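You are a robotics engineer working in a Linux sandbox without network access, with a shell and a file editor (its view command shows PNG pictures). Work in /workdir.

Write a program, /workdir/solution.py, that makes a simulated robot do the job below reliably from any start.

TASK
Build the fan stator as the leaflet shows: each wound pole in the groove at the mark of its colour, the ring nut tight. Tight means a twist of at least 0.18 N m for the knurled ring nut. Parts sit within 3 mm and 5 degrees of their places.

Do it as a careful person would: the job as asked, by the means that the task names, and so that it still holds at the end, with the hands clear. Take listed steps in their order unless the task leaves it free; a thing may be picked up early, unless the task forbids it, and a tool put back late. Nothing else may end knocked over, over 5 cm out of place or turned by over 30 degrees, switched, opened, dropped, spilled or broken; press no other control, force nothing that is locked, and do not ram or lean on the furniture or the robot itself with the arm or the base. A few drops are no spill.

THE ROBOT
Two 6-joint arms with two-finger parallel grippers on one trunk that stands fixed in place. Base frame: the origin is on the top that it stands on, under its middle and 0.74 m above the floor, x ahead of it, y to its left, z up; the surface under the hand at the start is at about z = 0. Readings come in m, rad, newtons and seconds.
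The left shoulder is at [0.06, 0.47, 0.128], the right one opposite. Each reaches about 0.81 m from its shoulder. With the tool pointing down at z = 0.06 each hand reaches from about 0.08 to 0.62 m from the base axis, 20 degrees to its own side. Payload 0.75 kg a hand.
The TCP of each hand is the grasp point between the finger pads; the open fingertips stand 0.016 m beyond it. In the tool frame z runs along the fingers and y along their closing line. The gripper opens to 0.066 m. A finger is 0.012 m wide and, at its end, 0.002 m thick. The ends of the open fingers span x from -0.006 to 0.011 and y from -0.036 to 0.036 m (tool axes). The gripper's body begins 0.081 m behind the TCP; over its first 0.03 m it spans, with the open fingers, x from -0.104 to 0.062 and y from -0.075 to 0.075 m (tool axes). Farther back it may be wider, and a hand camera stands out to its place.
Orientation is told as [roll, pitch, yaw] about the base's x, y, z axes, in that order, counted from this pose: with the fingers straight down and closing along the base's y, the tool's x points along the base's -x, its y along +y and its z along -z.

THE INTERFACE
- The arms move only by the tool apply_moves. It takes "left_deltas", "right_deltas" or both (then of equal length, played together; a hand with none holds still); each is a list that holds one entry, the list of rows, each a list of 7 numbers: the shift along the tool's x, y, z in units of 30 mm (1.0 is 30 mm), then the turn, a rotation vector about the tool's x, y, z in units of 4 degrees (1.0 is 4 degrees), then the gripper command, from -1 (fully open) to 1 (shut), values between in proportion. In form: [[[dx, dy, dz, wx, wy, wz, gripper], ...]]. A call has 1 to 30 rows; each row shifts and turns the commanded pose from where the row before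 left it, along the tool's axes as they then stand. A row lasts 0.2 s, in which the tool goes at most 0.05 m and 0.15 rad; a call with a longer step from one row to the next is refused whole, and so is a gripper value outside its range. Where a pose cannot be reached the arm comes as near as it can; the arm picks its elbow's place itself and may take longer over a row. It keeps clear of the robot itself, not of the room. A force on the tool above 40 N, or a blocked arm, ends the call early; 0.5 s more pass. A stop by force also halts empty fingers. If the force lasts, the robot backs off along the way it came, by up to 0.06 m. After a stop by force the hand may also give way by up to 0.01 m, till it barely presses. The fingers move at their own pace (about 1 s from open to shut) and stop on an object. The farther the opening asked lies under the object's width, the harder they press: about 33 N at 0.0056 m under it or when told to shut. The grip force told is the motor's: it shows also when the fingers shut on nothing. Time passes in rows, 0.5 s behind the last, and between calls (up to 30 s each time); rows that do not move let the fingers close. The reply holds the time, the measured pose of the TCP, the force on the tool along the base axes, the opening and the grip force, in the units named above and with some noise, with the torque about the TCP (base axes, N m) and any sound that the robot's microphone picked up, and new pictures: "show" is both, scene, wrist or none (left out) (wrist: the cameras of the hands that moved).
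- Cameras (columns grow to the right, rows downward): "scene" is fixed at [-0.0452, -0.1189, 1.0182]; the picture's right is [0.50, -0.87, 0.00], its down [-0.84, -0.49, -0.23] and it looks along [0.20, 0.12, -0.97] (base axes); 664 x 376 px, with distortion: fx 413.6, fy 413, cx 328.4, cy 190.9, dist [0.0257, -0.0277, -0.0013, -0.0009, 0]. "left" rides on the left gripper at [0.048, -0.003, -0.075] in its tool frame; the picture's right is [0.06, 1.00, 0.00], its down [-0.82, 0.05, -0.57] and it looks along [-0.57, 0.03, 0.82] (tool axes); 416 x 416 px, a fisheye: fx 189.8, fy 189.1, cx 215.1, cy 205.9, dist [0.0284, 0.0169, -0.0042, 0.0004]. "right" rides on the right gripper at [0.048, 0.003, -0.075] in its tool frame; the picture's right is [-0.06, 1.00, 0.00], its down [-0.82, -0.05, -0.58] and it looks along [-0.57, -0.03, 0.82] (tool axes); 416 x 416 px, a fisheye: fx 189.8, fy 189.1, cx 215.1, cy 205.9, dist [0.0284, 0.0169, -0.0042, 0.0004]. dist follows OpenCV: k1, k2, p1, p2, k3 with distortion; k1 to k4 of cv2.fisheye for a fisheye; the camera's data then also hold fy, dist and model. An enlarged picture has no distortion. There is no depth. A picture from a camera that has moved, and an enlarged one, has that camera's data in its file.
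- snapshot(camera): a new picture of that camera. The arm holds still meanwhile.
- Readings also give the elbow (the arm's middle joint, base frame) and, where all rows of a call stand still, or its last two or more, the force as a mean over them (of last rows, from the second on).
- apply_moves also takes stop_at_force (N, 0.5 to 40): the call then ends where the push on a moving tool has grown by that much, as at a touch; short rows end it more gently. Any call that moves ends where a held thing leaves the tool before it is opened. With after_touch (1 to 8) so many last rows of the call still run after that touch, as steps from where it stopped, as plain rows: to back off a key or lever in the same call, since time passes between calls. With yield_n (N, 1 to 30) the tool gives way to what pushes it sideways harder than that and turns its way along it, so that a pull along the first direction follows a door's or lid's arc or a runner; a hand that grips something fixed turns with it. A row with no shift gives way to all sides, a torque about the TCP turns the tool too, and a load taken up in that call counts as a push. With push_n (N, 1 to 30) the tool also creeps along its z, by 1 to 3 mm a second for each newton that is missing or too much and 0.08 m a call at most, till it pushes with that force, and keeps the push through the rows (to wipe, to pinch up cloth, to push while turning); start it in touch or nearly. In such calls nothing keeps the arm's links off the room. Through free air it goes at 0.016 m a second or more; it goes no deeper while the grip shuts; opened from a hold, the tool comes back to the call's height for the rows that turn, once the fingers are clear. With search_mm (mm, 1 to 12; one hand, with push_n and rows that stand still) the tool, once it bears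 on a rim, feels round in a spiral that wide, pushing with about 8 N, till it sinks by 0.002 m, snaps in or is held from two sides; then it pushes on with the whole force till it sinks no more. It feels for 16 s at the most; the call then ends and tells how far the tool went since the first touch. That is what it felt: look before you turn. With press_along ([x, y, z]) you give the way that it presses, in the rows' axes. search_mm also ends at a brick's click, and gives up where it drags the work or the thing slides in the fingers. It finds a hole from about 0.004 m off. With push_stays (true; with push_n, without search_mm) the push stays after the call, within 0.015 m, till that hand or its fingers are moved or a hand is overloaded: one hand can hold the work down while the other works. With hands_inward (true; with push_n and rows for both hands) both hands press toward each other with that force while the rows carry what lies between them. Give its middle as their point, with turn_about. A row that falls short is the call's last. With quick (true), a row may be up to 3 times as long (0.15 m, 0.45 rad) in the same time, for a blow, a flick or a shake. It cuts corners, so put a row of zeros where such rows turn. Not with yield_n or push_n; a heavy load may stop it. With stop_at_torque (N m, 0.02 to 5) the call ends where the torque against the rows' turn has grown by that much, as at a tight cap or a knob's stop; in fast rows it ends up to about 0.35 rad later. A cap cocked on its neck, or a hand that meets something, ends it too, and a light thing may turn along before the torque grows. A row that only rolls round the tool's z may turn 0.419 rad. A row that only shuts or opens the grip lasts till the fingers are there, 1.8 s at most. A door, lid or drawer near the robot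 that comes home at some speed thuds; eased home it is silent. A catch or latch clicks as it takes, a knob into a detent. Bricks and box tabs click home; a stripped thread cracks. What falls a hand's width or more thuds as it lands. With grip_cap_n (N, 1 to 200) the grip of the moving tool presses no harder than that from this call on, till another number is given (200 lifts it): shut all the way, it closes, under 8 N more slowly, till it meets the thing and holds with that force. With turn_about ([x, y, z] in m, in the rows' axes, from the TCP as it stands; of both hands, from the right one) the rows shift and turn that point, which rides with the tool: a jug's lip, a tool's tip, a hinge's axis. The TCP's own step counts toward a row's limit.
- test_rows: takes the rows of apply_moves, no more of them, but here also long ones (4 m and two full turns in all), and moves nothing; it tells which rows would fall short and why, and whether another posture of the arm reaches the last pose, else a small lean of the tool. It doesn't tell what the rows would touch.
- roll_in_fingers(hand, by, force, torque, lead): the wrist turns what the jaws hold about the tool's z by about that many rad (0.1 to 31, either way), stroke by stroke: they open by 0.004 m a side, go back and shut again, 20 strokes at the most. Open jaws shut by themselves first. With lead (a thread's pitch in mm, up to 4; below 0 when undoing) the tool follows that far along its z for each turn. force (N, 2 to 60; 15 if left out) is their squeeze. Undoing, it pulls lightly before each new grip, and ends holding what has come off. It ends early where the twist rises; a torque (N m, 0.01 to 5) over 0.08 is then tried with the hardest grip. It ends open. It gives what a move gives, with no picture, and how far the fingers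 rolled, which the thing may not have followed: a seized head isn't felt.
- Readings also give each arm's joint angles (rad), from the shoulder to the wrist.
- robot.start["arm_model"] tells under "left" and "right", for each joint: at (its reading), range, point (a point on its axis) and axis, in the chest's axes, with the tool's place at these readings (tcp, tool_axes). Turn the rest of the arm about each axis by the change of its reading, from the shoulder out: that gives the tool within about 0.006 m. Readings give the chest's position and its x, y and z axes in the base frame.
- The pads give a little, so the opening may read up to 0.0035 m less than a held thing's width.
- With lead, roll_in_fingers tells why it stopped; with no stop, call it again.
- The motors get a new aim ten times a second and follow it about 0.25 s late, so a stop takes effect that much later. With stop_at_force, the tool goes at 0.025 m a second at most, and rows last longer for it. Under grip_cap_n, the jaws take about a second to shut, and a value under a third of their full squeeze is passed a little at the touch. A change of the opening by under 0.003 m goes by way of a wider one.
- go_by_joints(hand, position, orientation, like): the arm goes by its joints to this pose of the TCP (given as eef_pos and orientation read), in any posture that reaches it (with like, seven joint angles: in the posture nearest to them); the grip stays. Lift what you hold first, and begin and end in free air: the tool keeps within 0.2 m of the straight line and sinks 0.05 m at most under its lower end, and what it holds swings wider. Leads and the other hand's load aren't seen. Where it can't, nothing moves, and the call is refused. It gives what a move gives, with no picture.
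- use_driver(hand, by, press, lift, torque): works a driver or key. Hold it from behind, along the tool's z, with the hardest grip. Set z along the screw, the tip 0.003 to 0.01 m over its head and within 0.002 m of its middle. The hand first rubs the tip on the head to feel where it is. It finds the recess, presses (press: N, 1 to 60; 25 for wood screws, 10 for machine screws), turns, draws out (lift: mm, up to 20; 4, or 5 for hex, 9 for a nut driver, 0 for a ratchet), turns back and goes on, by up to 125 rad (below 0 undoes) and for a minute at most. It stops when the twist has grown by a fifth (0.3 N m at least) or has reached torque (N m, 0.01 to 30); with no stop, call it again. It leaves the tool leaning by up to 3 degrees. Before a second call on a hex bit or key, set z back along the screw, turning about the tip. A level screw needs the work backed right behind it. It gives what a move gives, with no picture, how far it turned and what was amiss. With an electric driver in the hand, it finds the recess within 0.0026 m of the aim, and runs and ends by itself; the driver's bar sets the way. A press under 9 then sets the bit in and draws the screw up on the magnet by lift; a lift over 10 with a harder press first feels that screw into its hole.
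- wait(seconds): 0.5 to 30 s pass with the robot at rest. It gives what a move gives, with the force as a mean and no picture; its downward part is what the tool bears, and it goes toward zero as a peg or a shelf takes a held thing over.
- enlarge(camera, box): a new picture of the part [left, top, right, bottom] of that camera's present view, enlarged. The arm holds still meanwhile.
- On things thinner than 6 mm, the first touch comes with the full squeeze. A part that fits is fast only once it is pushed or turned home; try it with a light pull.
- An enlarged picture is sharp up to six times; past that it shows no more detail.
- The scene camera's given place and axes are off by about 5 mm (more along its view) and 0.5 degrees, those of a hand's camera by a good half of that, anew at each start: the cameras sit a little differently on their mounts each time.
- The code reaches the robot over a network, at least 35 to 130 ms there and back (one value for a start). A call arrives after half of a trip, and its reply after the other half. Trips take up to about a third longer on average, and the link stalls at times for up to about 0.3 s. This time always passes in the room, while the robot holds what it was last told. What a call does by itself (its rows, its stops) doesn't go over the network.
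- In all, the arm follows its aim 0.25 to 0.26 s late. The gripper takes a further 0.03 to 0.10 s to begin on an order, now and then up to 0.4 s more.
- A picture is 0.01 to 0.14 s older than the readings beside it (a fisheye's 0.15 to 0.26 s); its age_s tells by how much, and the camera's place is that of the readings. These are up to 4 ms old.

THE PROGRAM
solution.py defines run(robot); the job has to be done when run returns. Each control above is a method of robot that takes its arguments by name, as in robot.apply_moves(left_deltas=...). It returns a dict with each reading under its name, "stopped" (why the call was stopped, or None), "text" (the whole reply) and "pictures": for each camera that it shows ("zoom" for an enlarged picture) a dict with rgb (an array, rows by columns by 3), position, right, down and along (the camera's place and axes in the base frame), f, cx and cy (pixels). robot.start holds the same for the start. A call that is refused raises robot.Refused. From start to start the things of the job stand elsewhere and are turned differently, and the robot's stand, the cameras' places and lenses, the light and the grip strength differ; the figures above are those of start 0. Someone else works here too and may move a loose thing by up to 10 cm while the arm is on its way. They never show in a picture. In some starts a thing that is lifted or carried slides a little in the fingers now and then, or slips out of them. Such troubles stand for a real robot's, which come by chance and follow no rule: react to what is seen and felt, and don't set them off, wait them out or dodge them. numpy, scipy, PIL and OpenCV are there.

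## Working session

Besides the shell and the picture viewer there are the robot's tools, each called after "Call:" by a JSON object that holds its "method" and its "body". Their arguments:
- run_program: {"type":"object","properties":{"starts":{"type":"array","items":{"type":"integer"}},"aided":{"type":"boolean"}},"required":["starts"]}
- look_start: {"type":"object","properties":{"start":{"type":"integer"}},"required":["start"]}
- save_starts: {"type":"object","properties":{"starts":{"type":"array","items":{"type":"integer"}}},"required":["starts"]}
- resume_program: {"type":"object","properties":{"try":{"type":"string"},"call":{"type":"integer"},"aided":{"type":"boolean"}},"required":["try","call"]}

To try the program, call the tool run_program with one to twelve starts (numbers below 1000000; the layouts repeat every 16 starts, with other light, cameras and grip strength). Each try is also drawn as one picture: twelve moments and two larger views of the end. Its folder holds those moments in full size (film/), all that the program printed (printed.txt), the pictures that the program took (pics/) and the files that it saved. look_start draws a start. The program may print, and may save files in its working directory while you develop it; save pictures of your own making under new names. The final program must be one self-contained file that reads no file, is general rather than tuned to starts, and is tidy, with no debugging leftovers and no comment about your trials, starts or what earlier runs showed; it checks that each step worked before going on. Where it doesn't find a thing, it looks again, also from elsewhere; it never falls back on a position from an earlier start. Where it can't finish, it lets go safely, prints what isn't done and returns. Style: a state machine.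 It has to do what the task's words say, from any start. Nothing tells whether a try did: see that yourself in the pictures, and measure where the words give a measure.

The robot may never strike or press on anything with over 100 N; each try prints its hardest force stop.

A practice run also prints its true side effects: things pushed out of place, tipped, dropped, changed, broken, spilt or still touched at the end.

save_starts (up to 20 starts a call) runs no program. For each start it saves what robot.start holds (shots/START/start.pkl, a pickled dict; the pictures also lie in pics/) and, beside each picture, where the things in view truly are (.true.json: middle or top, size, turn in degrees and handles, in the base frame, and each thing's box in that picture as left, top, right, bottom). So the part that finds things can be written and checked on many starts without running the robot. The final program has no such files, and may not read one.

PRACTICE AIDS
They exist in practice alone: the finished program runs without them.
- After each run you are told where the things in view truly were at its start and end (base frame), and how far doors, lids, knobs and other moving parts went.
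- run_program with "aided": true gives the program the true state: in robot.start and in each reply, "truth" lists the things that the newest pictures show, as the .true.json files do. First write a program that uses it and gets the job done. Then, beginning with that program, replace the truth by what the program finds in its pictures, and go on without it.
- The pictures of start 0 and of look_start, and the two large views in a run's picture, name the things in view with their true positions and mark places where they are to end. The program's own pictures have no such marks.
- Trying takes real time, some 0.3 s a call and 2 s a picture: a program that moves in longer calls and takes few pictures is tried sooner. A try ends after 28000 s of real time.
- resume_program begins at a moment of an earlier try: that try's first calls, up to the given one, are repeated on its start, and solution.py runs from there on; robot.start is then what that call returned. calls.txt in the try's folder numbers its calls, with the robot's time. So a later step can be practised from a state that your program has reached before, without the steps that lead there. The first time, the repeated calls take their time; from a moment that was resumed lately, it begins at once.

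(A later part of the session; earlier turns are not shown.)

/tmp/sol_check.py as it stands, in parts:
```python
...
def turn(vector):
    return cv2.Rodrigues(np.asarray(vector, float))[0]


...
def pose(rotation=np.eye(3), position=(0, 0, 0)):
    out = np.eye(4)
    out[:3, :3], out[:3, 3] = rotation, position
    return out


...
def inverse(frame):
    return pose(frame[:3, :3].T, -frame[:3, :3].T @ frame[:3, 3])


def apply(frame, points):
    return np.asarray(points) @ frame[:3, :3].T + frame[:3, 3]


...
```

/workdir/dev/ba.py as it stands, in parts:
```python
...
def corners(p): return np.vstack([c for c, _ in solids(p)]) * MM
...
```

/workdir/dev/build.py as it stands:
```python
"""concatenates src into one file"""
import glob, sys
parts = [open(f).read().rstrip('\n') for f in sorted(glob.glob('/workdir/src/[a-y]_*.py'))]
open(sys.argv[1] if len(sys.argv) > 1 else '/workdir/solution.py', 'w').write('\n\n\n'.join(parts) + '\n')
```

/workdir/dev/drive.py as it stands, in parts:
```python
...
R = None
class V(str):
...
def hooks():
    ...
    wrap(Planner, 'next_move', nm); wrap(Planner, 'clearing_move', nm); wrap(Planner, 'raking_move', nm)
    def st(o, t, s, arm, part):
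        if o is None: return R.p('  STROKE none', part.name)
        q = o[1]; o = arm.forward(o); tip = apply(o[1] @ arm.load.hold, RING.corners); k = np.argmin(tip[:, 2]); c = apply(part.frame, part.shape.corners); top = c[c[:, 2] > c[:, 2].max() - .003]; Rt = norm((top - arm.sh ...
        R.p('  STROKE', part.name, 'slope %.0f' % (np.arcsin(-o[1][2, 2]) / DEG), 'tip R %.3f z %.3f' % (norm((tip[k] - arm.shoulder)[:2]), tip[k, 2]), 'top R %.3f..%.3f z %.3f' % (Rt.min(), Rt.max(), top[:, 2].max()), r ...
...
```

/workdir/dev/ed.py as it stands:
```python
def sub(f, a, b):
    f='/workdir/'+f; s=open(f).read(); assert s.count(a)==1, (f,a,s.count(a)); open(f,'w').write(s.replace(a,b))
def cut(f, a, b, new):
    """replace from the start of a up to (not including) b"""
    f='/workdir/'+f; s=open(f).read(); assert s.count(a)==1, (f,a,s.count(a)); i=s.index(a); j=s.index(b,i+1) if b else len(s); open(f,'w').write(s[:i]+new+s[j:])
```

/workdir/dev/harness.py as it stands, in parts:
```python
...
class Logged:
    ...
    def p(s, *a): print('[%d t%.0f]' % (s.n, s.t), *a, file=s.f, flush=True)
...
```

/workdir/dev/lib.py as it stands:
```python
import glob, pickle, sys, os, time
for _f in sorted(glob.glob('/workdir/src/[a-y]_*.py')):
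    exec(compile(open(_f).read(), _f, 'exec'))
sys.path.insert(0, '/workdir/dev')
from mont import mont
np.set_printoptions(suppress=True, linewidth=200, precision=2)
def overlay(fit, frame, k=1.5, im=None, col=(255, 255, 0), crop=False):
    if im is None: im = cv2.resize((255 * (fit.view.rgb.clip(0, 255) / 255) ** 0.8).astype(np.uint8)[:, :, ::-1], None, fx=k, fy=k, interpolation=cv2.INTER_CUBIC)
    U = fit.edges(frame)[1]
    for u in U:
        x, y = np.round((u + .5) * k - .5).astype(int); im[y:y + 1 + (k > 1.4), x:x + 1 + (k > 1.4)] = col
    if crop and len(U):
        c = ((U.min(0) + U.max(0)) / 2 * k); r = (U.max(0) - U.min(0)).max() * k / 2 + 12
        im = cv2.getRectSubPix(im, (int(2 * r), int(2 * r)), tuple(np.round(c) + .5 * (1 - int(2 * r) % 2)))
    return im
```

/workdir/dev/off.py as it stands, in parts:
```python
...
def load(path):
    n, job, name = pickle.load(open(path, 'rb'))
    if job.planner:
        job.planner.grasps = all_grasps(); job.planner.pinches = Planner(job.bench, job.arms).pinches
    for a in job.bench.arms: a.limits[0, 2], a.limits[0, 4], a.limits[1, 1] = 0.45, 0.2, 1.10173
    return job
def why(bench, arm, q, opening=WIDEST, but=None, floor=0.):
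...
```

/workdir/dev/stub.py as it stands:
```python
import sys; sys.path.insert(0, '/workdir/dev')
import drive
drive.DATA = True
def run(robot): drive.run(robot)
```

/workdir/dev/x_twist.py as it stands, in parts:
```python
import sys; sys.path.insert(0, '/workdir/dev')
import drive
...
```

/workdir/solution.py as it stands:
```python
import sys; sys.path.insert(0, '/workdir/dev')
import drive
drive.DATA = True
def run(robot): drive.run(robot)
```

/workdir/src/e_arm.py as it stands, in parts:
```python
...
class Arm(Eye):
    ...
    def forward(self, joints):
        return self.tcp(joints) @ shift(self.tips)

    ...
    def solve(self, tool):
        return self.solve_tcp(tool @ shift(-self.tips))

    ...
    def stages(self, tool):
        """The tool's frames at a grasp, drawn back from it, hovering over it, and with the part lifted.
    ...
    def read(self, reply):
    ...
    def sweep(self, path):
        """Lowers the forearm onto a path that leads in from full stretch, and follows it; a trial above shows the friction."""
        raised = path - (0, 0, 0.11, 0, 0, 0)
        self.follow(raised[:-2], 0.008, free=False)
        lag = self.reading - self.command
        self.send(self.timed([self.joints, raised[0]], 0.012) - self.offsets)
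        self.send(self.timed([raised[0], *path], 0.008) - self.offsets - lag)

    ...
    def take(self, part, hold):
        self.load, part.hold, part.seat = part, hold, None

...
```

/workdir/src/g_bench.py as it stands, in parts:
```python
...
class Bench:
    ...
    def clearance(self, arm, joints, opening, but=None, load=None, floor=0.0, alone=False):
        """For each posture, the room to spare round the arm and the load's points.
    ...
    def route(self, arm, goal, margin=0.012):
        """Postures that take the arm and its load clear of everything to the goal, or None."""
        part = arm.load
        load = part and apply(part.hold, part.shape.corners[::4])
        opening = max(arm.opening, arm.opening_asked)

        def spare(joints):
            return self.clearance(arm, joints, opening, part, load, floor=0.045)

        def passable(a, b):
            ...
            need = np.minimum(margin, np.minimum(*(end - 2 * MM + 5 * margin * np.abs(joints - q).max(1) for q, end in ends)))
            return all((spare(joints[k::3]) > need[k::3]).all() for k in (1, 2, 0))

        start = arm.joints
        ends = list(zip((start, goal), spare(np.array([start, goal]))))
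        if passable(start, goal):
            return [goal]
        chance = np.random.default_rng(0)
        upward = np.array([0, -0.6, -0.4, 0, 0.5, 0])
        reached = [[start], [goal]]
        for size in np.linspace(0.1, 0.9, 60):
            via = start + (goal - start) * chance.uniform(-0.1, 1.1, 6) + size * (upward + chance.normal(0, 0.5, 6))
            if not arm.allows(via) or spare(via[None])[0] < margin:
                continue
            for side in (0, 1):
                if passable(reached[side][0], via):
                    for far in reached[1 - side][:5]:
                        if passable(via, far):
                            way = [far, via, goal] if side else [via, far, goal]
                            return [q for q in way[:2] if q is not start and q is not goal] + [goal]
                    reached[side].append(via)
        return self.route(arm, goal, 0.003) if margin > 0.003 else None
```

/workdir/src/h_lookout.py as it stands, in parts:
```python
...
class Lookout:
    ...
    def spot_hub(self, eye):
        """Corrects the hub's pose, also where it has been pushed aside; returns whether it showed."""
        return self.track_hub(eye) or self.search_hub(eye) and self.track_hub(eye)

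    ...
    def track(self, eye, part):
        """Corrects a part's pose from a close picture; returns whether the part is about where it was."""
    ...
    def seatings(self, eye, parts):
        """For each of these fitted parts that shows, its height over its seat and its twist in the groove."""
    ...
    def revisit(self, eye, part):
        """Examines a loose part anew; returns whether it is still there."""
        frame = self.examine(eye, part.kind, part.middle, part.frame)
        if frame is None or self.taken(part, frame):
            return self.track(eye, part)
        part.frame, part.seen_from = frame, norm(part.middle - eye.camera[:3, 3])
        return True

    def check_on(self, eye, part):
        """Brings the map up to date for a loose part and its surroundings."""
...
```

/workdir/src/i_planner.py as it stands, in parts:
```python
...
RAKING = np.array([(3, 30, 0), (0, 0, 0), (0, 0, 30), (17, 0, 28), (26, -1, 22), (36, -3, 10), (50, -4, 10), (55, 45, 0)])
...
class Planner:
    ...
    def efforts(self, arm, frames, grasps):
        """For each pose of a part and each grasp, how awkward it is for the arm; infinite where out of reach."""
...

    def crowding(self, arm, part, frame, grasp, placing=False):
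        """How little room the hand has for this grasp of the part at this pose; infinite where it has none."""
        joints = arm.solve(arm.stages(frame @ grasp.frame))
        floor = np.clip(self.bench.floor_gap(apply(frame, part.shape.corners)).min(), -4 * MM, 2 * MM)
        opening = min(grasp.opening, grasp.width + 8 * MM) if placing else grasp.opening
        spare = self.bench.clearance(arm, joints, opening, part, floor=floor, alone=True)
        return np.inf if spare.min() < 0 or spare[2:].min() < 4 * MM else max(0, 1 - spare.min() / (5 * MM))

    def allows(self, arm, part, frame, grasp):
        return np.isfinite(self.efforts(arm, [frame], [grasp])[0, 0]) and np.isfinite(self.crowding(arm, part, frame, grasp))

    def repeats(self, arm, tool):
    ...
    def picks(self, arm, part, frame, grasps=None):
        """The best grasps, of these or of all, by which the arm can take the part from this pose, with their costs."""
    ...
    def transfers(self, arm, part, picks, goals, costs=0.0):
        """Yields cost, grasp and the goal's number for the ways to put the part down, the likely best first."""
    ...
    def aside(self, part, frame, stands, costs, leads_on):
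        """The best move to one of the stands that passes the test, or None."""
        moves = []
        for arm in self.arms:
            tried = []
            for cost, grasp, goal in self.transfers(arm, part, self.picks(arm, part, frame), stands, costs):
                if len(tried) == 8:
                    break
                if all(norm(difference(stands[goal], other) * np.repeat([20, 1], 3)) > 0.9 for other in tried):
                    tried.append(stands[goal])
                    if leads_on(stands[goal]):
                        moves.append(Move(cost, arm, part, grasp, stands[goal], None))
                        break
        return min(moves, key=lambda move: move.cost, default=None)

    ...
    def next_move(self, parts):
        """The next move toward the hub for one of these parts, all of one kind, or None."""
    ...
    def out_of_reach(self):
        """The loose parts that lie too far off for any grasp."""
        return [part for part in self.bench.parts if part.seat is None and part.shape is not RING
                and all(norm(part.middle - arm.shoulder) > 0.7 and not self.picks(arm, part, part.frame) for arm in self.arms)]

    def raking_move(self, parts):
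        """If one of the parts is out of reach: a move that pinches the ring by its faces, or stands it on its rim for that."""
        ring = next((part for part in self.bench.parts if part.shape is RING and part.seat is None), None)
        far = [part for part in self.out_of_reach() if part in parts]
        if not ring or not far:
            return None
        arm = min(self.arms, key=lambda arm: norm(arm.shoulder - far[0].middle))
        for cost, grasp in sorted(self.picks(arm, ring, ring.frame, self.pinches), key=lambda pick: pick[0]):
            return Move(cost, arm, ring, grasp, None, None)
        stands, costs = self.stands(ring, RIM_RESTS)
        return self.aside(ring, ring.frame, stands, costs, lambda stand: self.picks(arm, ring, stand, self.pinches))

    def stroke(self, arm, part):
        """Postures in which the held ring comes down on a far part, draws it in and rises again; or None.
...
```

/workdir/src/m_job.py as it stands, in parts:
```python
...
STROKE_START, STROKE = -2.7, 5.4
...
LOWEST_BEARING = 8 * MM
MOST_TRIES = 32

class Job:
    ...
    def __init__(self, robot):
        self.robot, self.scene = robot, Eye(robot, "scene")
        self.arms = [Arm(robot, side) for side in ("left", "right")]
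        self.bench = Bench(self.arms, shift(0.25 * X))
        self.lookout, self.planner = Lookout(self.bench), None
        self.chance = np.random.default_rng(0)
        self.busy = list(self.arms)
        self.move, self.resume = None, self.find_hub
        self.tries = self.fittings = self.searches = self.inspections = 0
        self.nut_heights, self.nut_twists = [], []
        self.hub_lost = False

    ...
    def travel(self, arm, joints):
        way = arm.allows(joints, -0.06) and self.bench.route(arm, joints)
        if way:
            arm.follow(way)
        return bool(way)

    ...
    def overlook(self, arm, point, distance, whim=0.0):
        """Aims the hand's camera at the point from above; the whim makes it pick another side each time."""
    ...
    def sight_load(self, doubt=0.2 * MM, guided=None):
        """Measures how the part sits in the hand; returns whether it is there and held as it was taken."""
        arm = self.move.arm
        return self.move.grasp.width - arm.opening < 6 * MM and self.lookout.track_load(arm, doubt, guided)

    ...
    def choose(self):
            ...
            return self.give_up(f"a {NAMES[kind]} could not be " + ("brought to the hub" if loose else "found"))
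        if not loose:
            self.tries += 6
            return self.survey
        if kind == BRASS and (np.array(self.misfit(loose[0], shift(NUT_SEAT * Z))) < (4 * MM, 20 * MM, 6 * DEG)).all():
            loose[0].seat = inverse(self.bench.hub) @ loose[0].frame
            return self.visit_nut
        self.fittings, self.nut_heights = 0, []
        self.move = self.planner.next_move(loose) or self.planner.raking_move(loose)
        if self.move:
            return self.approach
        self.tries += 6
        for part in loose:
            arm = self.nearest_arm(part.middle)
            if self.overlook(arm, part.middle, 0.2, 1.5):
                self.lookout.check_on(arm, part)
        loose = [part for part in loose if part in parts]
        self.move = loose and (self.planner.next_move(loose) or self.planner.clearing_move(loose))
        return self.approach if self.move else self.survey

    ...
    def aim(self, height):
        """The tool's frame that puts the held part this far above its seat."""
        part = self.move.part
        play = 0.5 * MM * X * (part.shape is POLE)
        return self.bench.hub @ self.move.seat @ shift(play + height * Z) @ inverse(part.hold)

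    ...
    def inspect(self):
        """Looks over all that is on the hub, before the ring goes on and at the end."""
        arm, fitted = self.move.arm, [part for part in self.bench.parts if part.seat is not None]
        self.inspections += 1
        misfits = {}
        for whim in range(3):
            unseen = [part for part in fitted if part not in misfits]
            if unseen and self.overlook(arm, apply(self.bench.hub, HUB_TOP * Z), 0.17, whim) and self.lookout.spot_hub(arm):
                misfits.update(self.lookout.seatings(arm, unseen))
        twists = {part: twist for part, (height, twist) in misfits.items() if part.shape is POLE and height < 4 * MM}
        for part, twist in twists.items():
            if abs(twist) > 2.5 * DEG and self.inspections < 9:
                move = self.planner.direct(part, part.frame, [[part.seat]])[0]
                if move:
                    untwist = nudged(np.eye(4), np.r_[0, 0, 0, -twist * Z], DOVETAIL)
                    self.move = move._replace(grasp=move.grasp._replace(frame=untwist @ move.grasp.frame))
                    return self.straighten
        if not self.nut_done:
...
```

```bash
cd /workdir; cat dev/ed.py; cat > /tmp/e.py <<'X'
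import sys; sys.path.insert(0,'/workdir/dev')
from ed import *
P='src/i_planner.py'; J='src/m_job.py'; B='src/g_bench.py'
sub(B,"""        chance = np.random.default_rng(0)
        upward = np.array([0, -0.6, -0.4, 0, 0.5, 0])
        reached = [[start], [goal]]
""","""        upward = np.array([0, -0.6, -0.4, 0, 0.5, 0])
        for size in (0.04, 0.08, 0.14, 0.22):
            way = [start + (goal - start) * share + size * upward for share in (0.08, 0.92)] + [goal]
            if arm.allows(np.array(way[:2]), -0.06).all() and all(map(passable, [start] + way, way)):
                return way
        chance, reached = np.random.default_rng(0), [[start], [goal]]
""")
sub(B,'''"""Postures that take the arm and its load clear of everything to the goal, or None."""''','''"""Postures that take the arm and its load clear of everything to the goal, by a low way if there is one; or None."""''')
sub(P,"def crowding(self, arm, part, frame, grasp, placing=False):","def crowding(self, arm, part, frame, grasp, placing=False, leeway=0.0):")
sub(P,"spare = self.bench.clearance(arm, joints, opening, part, floor=floor, alone=True)","spare = leeway + self.bench.clearance(arm, joints, opening, part, floor=floor, alone=True)")
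sub(P,"""        return np.isfinite(self.efforts(arm, [frame], [grasp])[0, 0]) and np.isfinite(self.crowding(arm, part, frame, grasp))
""","""        \"\"\"Whether a planned grasp still serves, now that the part has been seen from nearby.\"\"\"
        return np.isfinite(self.efforts(arm, [frame], [grasp])[0, 0]) and np.isfinite(self.crowding(arm, part, frame, grasp, leeway=1 * MM))
""")
sub(P,"""            tried = []
            for cost, grasp, goal in self.transfers(arm, part, self.picks(arm, part, frame), stands, costs):
                if len(tried) == 8:
""","""            tried = [frame]
            for cost, grasp, goal in self.transfers(arm, part, self.picks(arm, part, frame), stands, costs):
                if len(tried) > 8:
""")
cut(P,"    def raking_move(self, parts):","        for cost, grasp in sorted(self.picks(arm, ring, ring.frame, self.pinches)",'''    def raking_move(self, parts):
        """If one of the parts is out of reach: a move that pinches the ring by its faces, or stands it on its rim for that."""
        ring = next((part for part in self.bench.parts if part.shape is RING and part.seat is None), None)
        arm = ring and next((arm for part in self.out_of_reach() for arm in self.arms
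                             if part in parts and self.stroke(arm, part, inverse(self.pinches[0].frame)) is not None), None)
        if not arm:
            return None
''')
X
python /tmp/e.py; sed -n '/def raking_move/,$p' src/i_planner.py
```

```text
def sub(f, a, b):
    f='/workdir/'+f; s=open(f).read(); assert s.count(a)==1, (f,a,s.count(a)); open(f,'w').write(s.replace(a,b))
def cut(f, a, b, new):
    """replace from the start of a up to (not including) b"""
    f='/workdir/'+f; s=open(f).read(); assert s.count(a)==1, (f,a,s.count(a)); i=s.index(a); j=s.index(b,i+1) if b else len(s); open(f,'w').write(s[:i]+new+s[j:])
    def raking_move(self, parts):
        """If one of the parts is out of reach: a move that pinches the ring by its faces, or stands it on its rim for that."""
        ring = next((part for part in self.bench.parts if part.shape is RING and part.seat is None), None)
        arm = ring and next((arm for part in self.out_of_reach() for arm in self.arms
                             if part in parts and self.stroke(arm, part, inverse(self.pinches[0].frame)) is not None), None)
        if not arm:
            return None
        for cost, grasp in sorted(self.picks(arm, ring, ring.frame, self.pinches), key=lambda pick: pick[0]):
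            return Move(cost, arm, ring, grasp, None, None)
        stands, costs = self.stands(ring, RIM_RESTS)
        return self.aside(ring, ring.frame, stands, costs, lambda stand: self.picks(arm, ring, stand, self.pinches))

    def stroke(self, arm, part):
        """Postures in which the held ring comes down on a far part, draws it in and rises again; or None.

        The ring slopes down over the part's crest as steeply, and laps over it as far, as the arm's length allows.
        """
        outward, corners = unit((part.middle - arm.shoulder) * (1, 1, 0)), apply(part.frame, part.shape.corners)
        top = corners[corners[:, 2] > corners[:, 2].max() - 3 * MM]
        crest = top.mean(0) + outward * ((top - top.mean(0)) @ outward).max()
        load, rim = apply(arm.load.hold, RING.corners[::4]), apply(arm.load.hold, RING.centre) + 27 * MM * Z
        way = np.array([pose(turn(np.cross(Z, outward) * 0.3 * inward * DEG), crest + (up * Z - inward * outward) * MM)
                        for inward, up, _ in RAKING])
        choices = np.array(list(itertools.product(np.arange(-15, 18, 0.5), np.arange(16, 50, 0.5), (1, -1))))
        laps, slopes, sides = choices[np.argsort(-choices @ (1, 0.3, 0))].T
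        holds = np.tile(np.eye(4), (len(laps), 1, 1))
        holds[:, :3, :3] = np.c_[np.cross(outward, Z), -Z, outward] @ spin(X, -slopes * DEG) @ spin(Z, np.arccos(sides))
        holds[:, :3, 3] = (holds[:, :3, :3] @ (np.c_[0 * laps, -5 * sides, laps] * MM - rim)[..., None])[..., 0]
        joints = arm.solve(way @ holds[:, None])
        usable = arm.allows(joints - arm.offsets, -0.12).all(1) & arm.allows(joints[:, [0, -1]], -0.05).all(1)
        for index in np.flatnonzero(usable & (joints[:, :-2, 2].min(1) > 0.47))[:2400:11]:
            if self.bench.clearance(arm, joints[index], arm.opening, part, load).min() > 0:
                return joints[index] + np.outer(RAKING[:, 2] / 1000, np.eye(6)[2])
        return None
```

```bash
cd /workdir; cat > /tmp/e.py <<'X'
import sys; sys.path.insert(0,'/workdir/dev')
from ed import *
P='src/i_planner.py'; J='src/m_job.py'; B='src/g_bench.py'
cut(P,"        arm = ring and next((arm for part in self.out_of_reach()","        for cost, grasp in sorted(self.picks(arm, ring, ring.frame, self.pinches)",'''        far, hold = self.out_of_reach(), inverse(self.pinches[0].frame)
        if not ring or not set(far) & set(parts):
            return None
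        arm = next((arm for part in far for arm in self.arms if self.stroke(arm, part, hold) is not None), None)
        if not arm:
            return None
''')
sub(P,"def stroke(self, arm, part):","def stroke(self, arm, part, hold):")
sub(P,'"""Postures in which the held ring comes down on a far part, draws it in and rises again; or None.','"""Postures in which the ring, held so, comes down on a far part, draws it in and rises again; or None.')
sub(P,"apply(arm.load.hold, RING.corners[::4]), apply(arm.load.hold, RING.centre)","apply(hold, RING.corners[::4]), apply(hold, RING.centre)")
cut(P,"        joints = arm.solve(way @ holds[:, None])",None,'''        for skew in (0, -15, 15, -30, 30):
            joints = arm.solve(way @ pose(turn(Z * skew * DEG)) @ holds[:, None])
            usable = arm.allows(joints - arm.offsets, -0.12).all(1) & arm.allows(joints[:, [0, -1]], -0.05).all(1)
            for index in np.flatnonzero(usable & (joints[:, :-2, 2].min(1) > 0.47))[:2400:11]:
                if self.bench.clearance(arm, joints[index], 10 * MM, part, load).min() > 0:
                    return joints[index] + np.outer(RAKING[:, 2] / 1000, np.eye(6)[2])
        return None
''')
sub(J,"MOST_TRIES = 32","# The tries that one part may take, and how many of them may go on raking it in.\nMOST_TRIES, MOST_RAKING = 60, 45")
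sub(J,"self.move = self.planner.next_move(loose) or self.planner.raking_move(loose)","self.move = self.planner.next_move(loose) or self.tries < MOST_RAKING - 3 and self.planner.raking_move(loose)")
cut(J,"        arm = self.move.arm\n        for part in self.planner.out_of_reach():","                self.lookout.check_on(arm, part)\n                return self.rake if",'''        arm, ring = self.move.arm, self.move.part
        for part in self.planner.out_of_reach():
            stroke = self.planner.stroke(arm, part, ring.hold)
            if self.tries < MOST_RAKING and stroke is not None and self.travel(arm, stroke[0]):
                self.tries += 1
                in_sight = self.lookout.revisit(arm, part) and self.lookout.track(arm, part)
                stroke = self.planner.stroke(arm, part, ring.hold) if in_sight else None
                if stroke is not None:
                    arm.sweep(stroke[1:])
''')
sub(J,"""            unseen = [part for part in fitted if part not in misfits]
            if unseen and self.overlook(arm, apply(self.bench.hub, HUB_TOP * Z), 0.17, whim) and self.lookout.spot_hub(arm):
                misfits.update(self.lookout.seatings(arm, unseen))
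""","""            doubtful = [part for part in fitted if part not in misfits or misfits[part][0] > 3 * MM]
            if doubtful and self.overlook(arm, apply(self.bench.hub, HUB_TOP * Z), 0.17, whim) and self.lookout.spot_hub(arm):
                misfits.update(self.lookout.seatings(arm, doubtful))
""")
sub('dev/drive.py',"def st(o, t, s, arm, part):","def st(o, t, s, arm, part, hold):")
sub('dev/drive.py',"apply(o[1] @ arm.load.hold, RING.corners); k","apply(o[1] @ hold, RING.corners); k")
sub('dev/drive.py',"if o is None: return R.p('  STROKE none', part.name)","if o is None: return R.p('  STROKE none', part.name, 'cpu %.1f' % t)")
X
python /tmp/e.py; cat > /tmp/t.py <<'X'
import sys; sys.path.insert(0,'/workdir/dev')
from off import *
job = load('/workdir/runs/062_start46/ck0231.pkl')
P=job.planner; arm=job.arms[0]; B=job.bench
part=[p for p in B.parts if p.kind==RED and p.seat is None][0]
t=time.process_time(); q=P.stroke(arm,part,arm.load.hold); print(q is not None and q.round(2), time.process_time()-t)
t=time.process_time(); q=P.stroke(arm,part,inverse(P.pinches[0].frame)); print(q is not None and q.round(2)[1], time.process_time()-t)
job = load('/workdir/runs/062_start46/ck0141.pkl')
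P=job.planner; arm=job.arms[0]; B=job.bench
part=[p for p in B.parts if p.kind==RED and p.seat is None][0]
t=time.process_time(); m=P.raking_move([part]); print(m and m.cost, time.process_time()-t)
job = load('/workdir/runs/062_start46/ck0124.pkl')
P=job.planner; arm=job.arms[0]; B=job.bench
part=[p for p in B.parts if p.kind==RED and p.seat is None][0]
m=P.next_move([part]); arm.reading=arm.solve(arm.stages(part.frame@m.grasp.frame)[3])-arm.offsets; arm.take(part,inverse(m.grasp.frame)); arm.opening=arm.opening_asked=.0116; job.move=m
goal=arm.solve(job.aim(LIFT)); w=B.route(arm,goal); print([ (arm.forward(q)[:3,3]*1e3).round() for q in [arm.joints]+w])
X
python /tmp/t.py
```

```text
False 5.582847494000001
False 6.039579055000001
3.5480573020404176 0.9999402910000015
[array([246., 143., 103.]), array([ 244., -102.,  114.])]
```

```bash
cd /workdir; cat > /tmp/t.py <<'X'
import sys; sys.path.insert(0,'/workdir/dev')
from off import *
job = load('/workdir/runs/062_start46/ck0231.pkl')
P=job.planner; arm=job.arms[0]; B=job.bench
part=[p for p in B.parts if p.kind==RED and p.seat is None][0]
cl=B.clearance
seen=[]
def clearance(arm,joints,*a,**k):
    o=cl(arm,joints,*a,**k); seen.append((o.min(),joints[o.argmin()],o.argmin(),len(seen))); return o
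B.clearance=clearance
print(P.stroke(arm,part,arm.load.hold), len(seen))
B.clearance=cl
seen.sort(key=lambda s:-s[0])
for s in seen[:40:4]: print(round(s[0]*1e3,1), s[2:], s[1].round(2), arm.forward(s[1])[:3,2].round(2), why(B,arm,s[1],arm.opening,part))
X
python /tmp/t.py
```

```text
None 769
-4.9 (np.int64(5), 702) [ 1.29  1.04  0.71 -0.97  0.81 -0.41] [ 0.74  0.42 -0.53] (np.float64(3.1), [(3.1, 'POLE', (25, 77, -121)), (14.4, 'LEAFLET', (5, -6, 0))])
-5.6 (np.int64(5), 707) [ 1.3   1.01  0.8  -1.1   0.77 -0.28] [ 0.76  0.43 -0.48] (np.float64(-4.8), [(-4.8, 'POLE', (25, 77, -121)), (15.0, 'LEAFLET', (5, -6, 0))])
-5.8 (np.int64(5), 716) [ 1.3   1.03  0.73 -0.98  0.81 -0.4 ] [ 0.74  0.42 -0.53] (np.float64(4.5), [(4.5, 'POLE', (25, 77, -121)), (16.6, 'LEAFLET', (5, -6, 0))])
-5.9 (np.int64(6), 694) [ 1.3   0.98  0.83 -1.02  0.8  -0.37] [ 0.75  0.41 -0.53] (np.float64(-0.5), [(-0.5, 'POLE', (25, 77, -108)), (18.8, 'LEAFLET', (5, -6, 0))])
-6.6 (np.int64(6), 690) [ 1.3   0.99  0.79 -0.98  0.81 -0.41] [ 0.74  0.4  -0.54] (np.float64(1.7), [(1.7, 'POLE', (25, 77, -108)), (18.1, 'LEAFLET', (5, -6, 0))])
-7.6 (np.int64(6), 684) [ 1.3   1.    0.77 -0.96  0.82 -0.44] [ 0.74  0.39 -0.55] (np.float64(2.8), [(2.8, 'POLE', (25, 77, -108)), (17.1, 'LEAFLET', (5, -6, 0))])
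-7.7 (np.int64(6), 657) [ 1.28  1.01  0.8  -1.02  0.78  2.75] [ 0.75  0.41 -0.53] (np.float64(0.9), [(0.9, 'POLE', (-10, -77, -121)), (6.8, 'LEAFLET', (-5, 5, 0))])
-8.1 (np.int64(1), 220) [ 1.17  1.15  0.57 -0.73  0.47 -0.73] [ 0.6   0.65 -0.47] (np.float64(-8.1), [(-8.1, 'LEAFLET', (27, 25, -54)), (10.9, 'floor', (-27, 77, -95))])
-8.4 (np.int64(7), 294) [ 1.17  1.04  0.4  -0.33  1.02 -1.19] [ 0.49  0.46 -0.73] (np.float64(16.9), [(16.9, 'LEAFLET', (5, -6, 0)), (27.7, 'MAST', 'arm')])
-8.5 (np.int64(6), 309) [ 1.18  0.96  0.78 -0.49  0.68 -0.99] [ 0.53  0.52 -0.67] (np.float64(0.3), [(0.3, 'LEAFLET', (6, 5, -3)), (18.3, 'POLE', (-27, 77, -108))])
```

```bash
cd /workdir; sed -i 's/for skew in (0, -15, 15, -30, 30):/for skew in (0, -20, 20):/' src/i_planner.py; python dev/build.py keep/sol_063.py && python -c "import ast;ast.parse(open('keep/sol_063.py').read())"; cp dev/stub.py solution.py; du -sh runs; df -h /workdir | tail -1
```

```text
47G	runs
/dev/vda        252G   48G   34G  59% /
```

```bash
cd /workdir/runs; du -sh 062_start45; du -shc 062_start45/{ex,ld,ho,ck}*.pkl | tail -1; du -sh 062_start45/pics; for d in 0[0-5][0-9]_start*; do rm -f $d/ex[0-9]*.pkl $d/ld[0-9]*.pkl $d/ho[0-9]*.pkl; done; du -sh .; df -h /workdir | tail -1
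```

```text
1.5G	062_start45
1.3G	total
78M	062_start45/pics
42G	.
/dev/vda        252G   43G   39G  53% /
```

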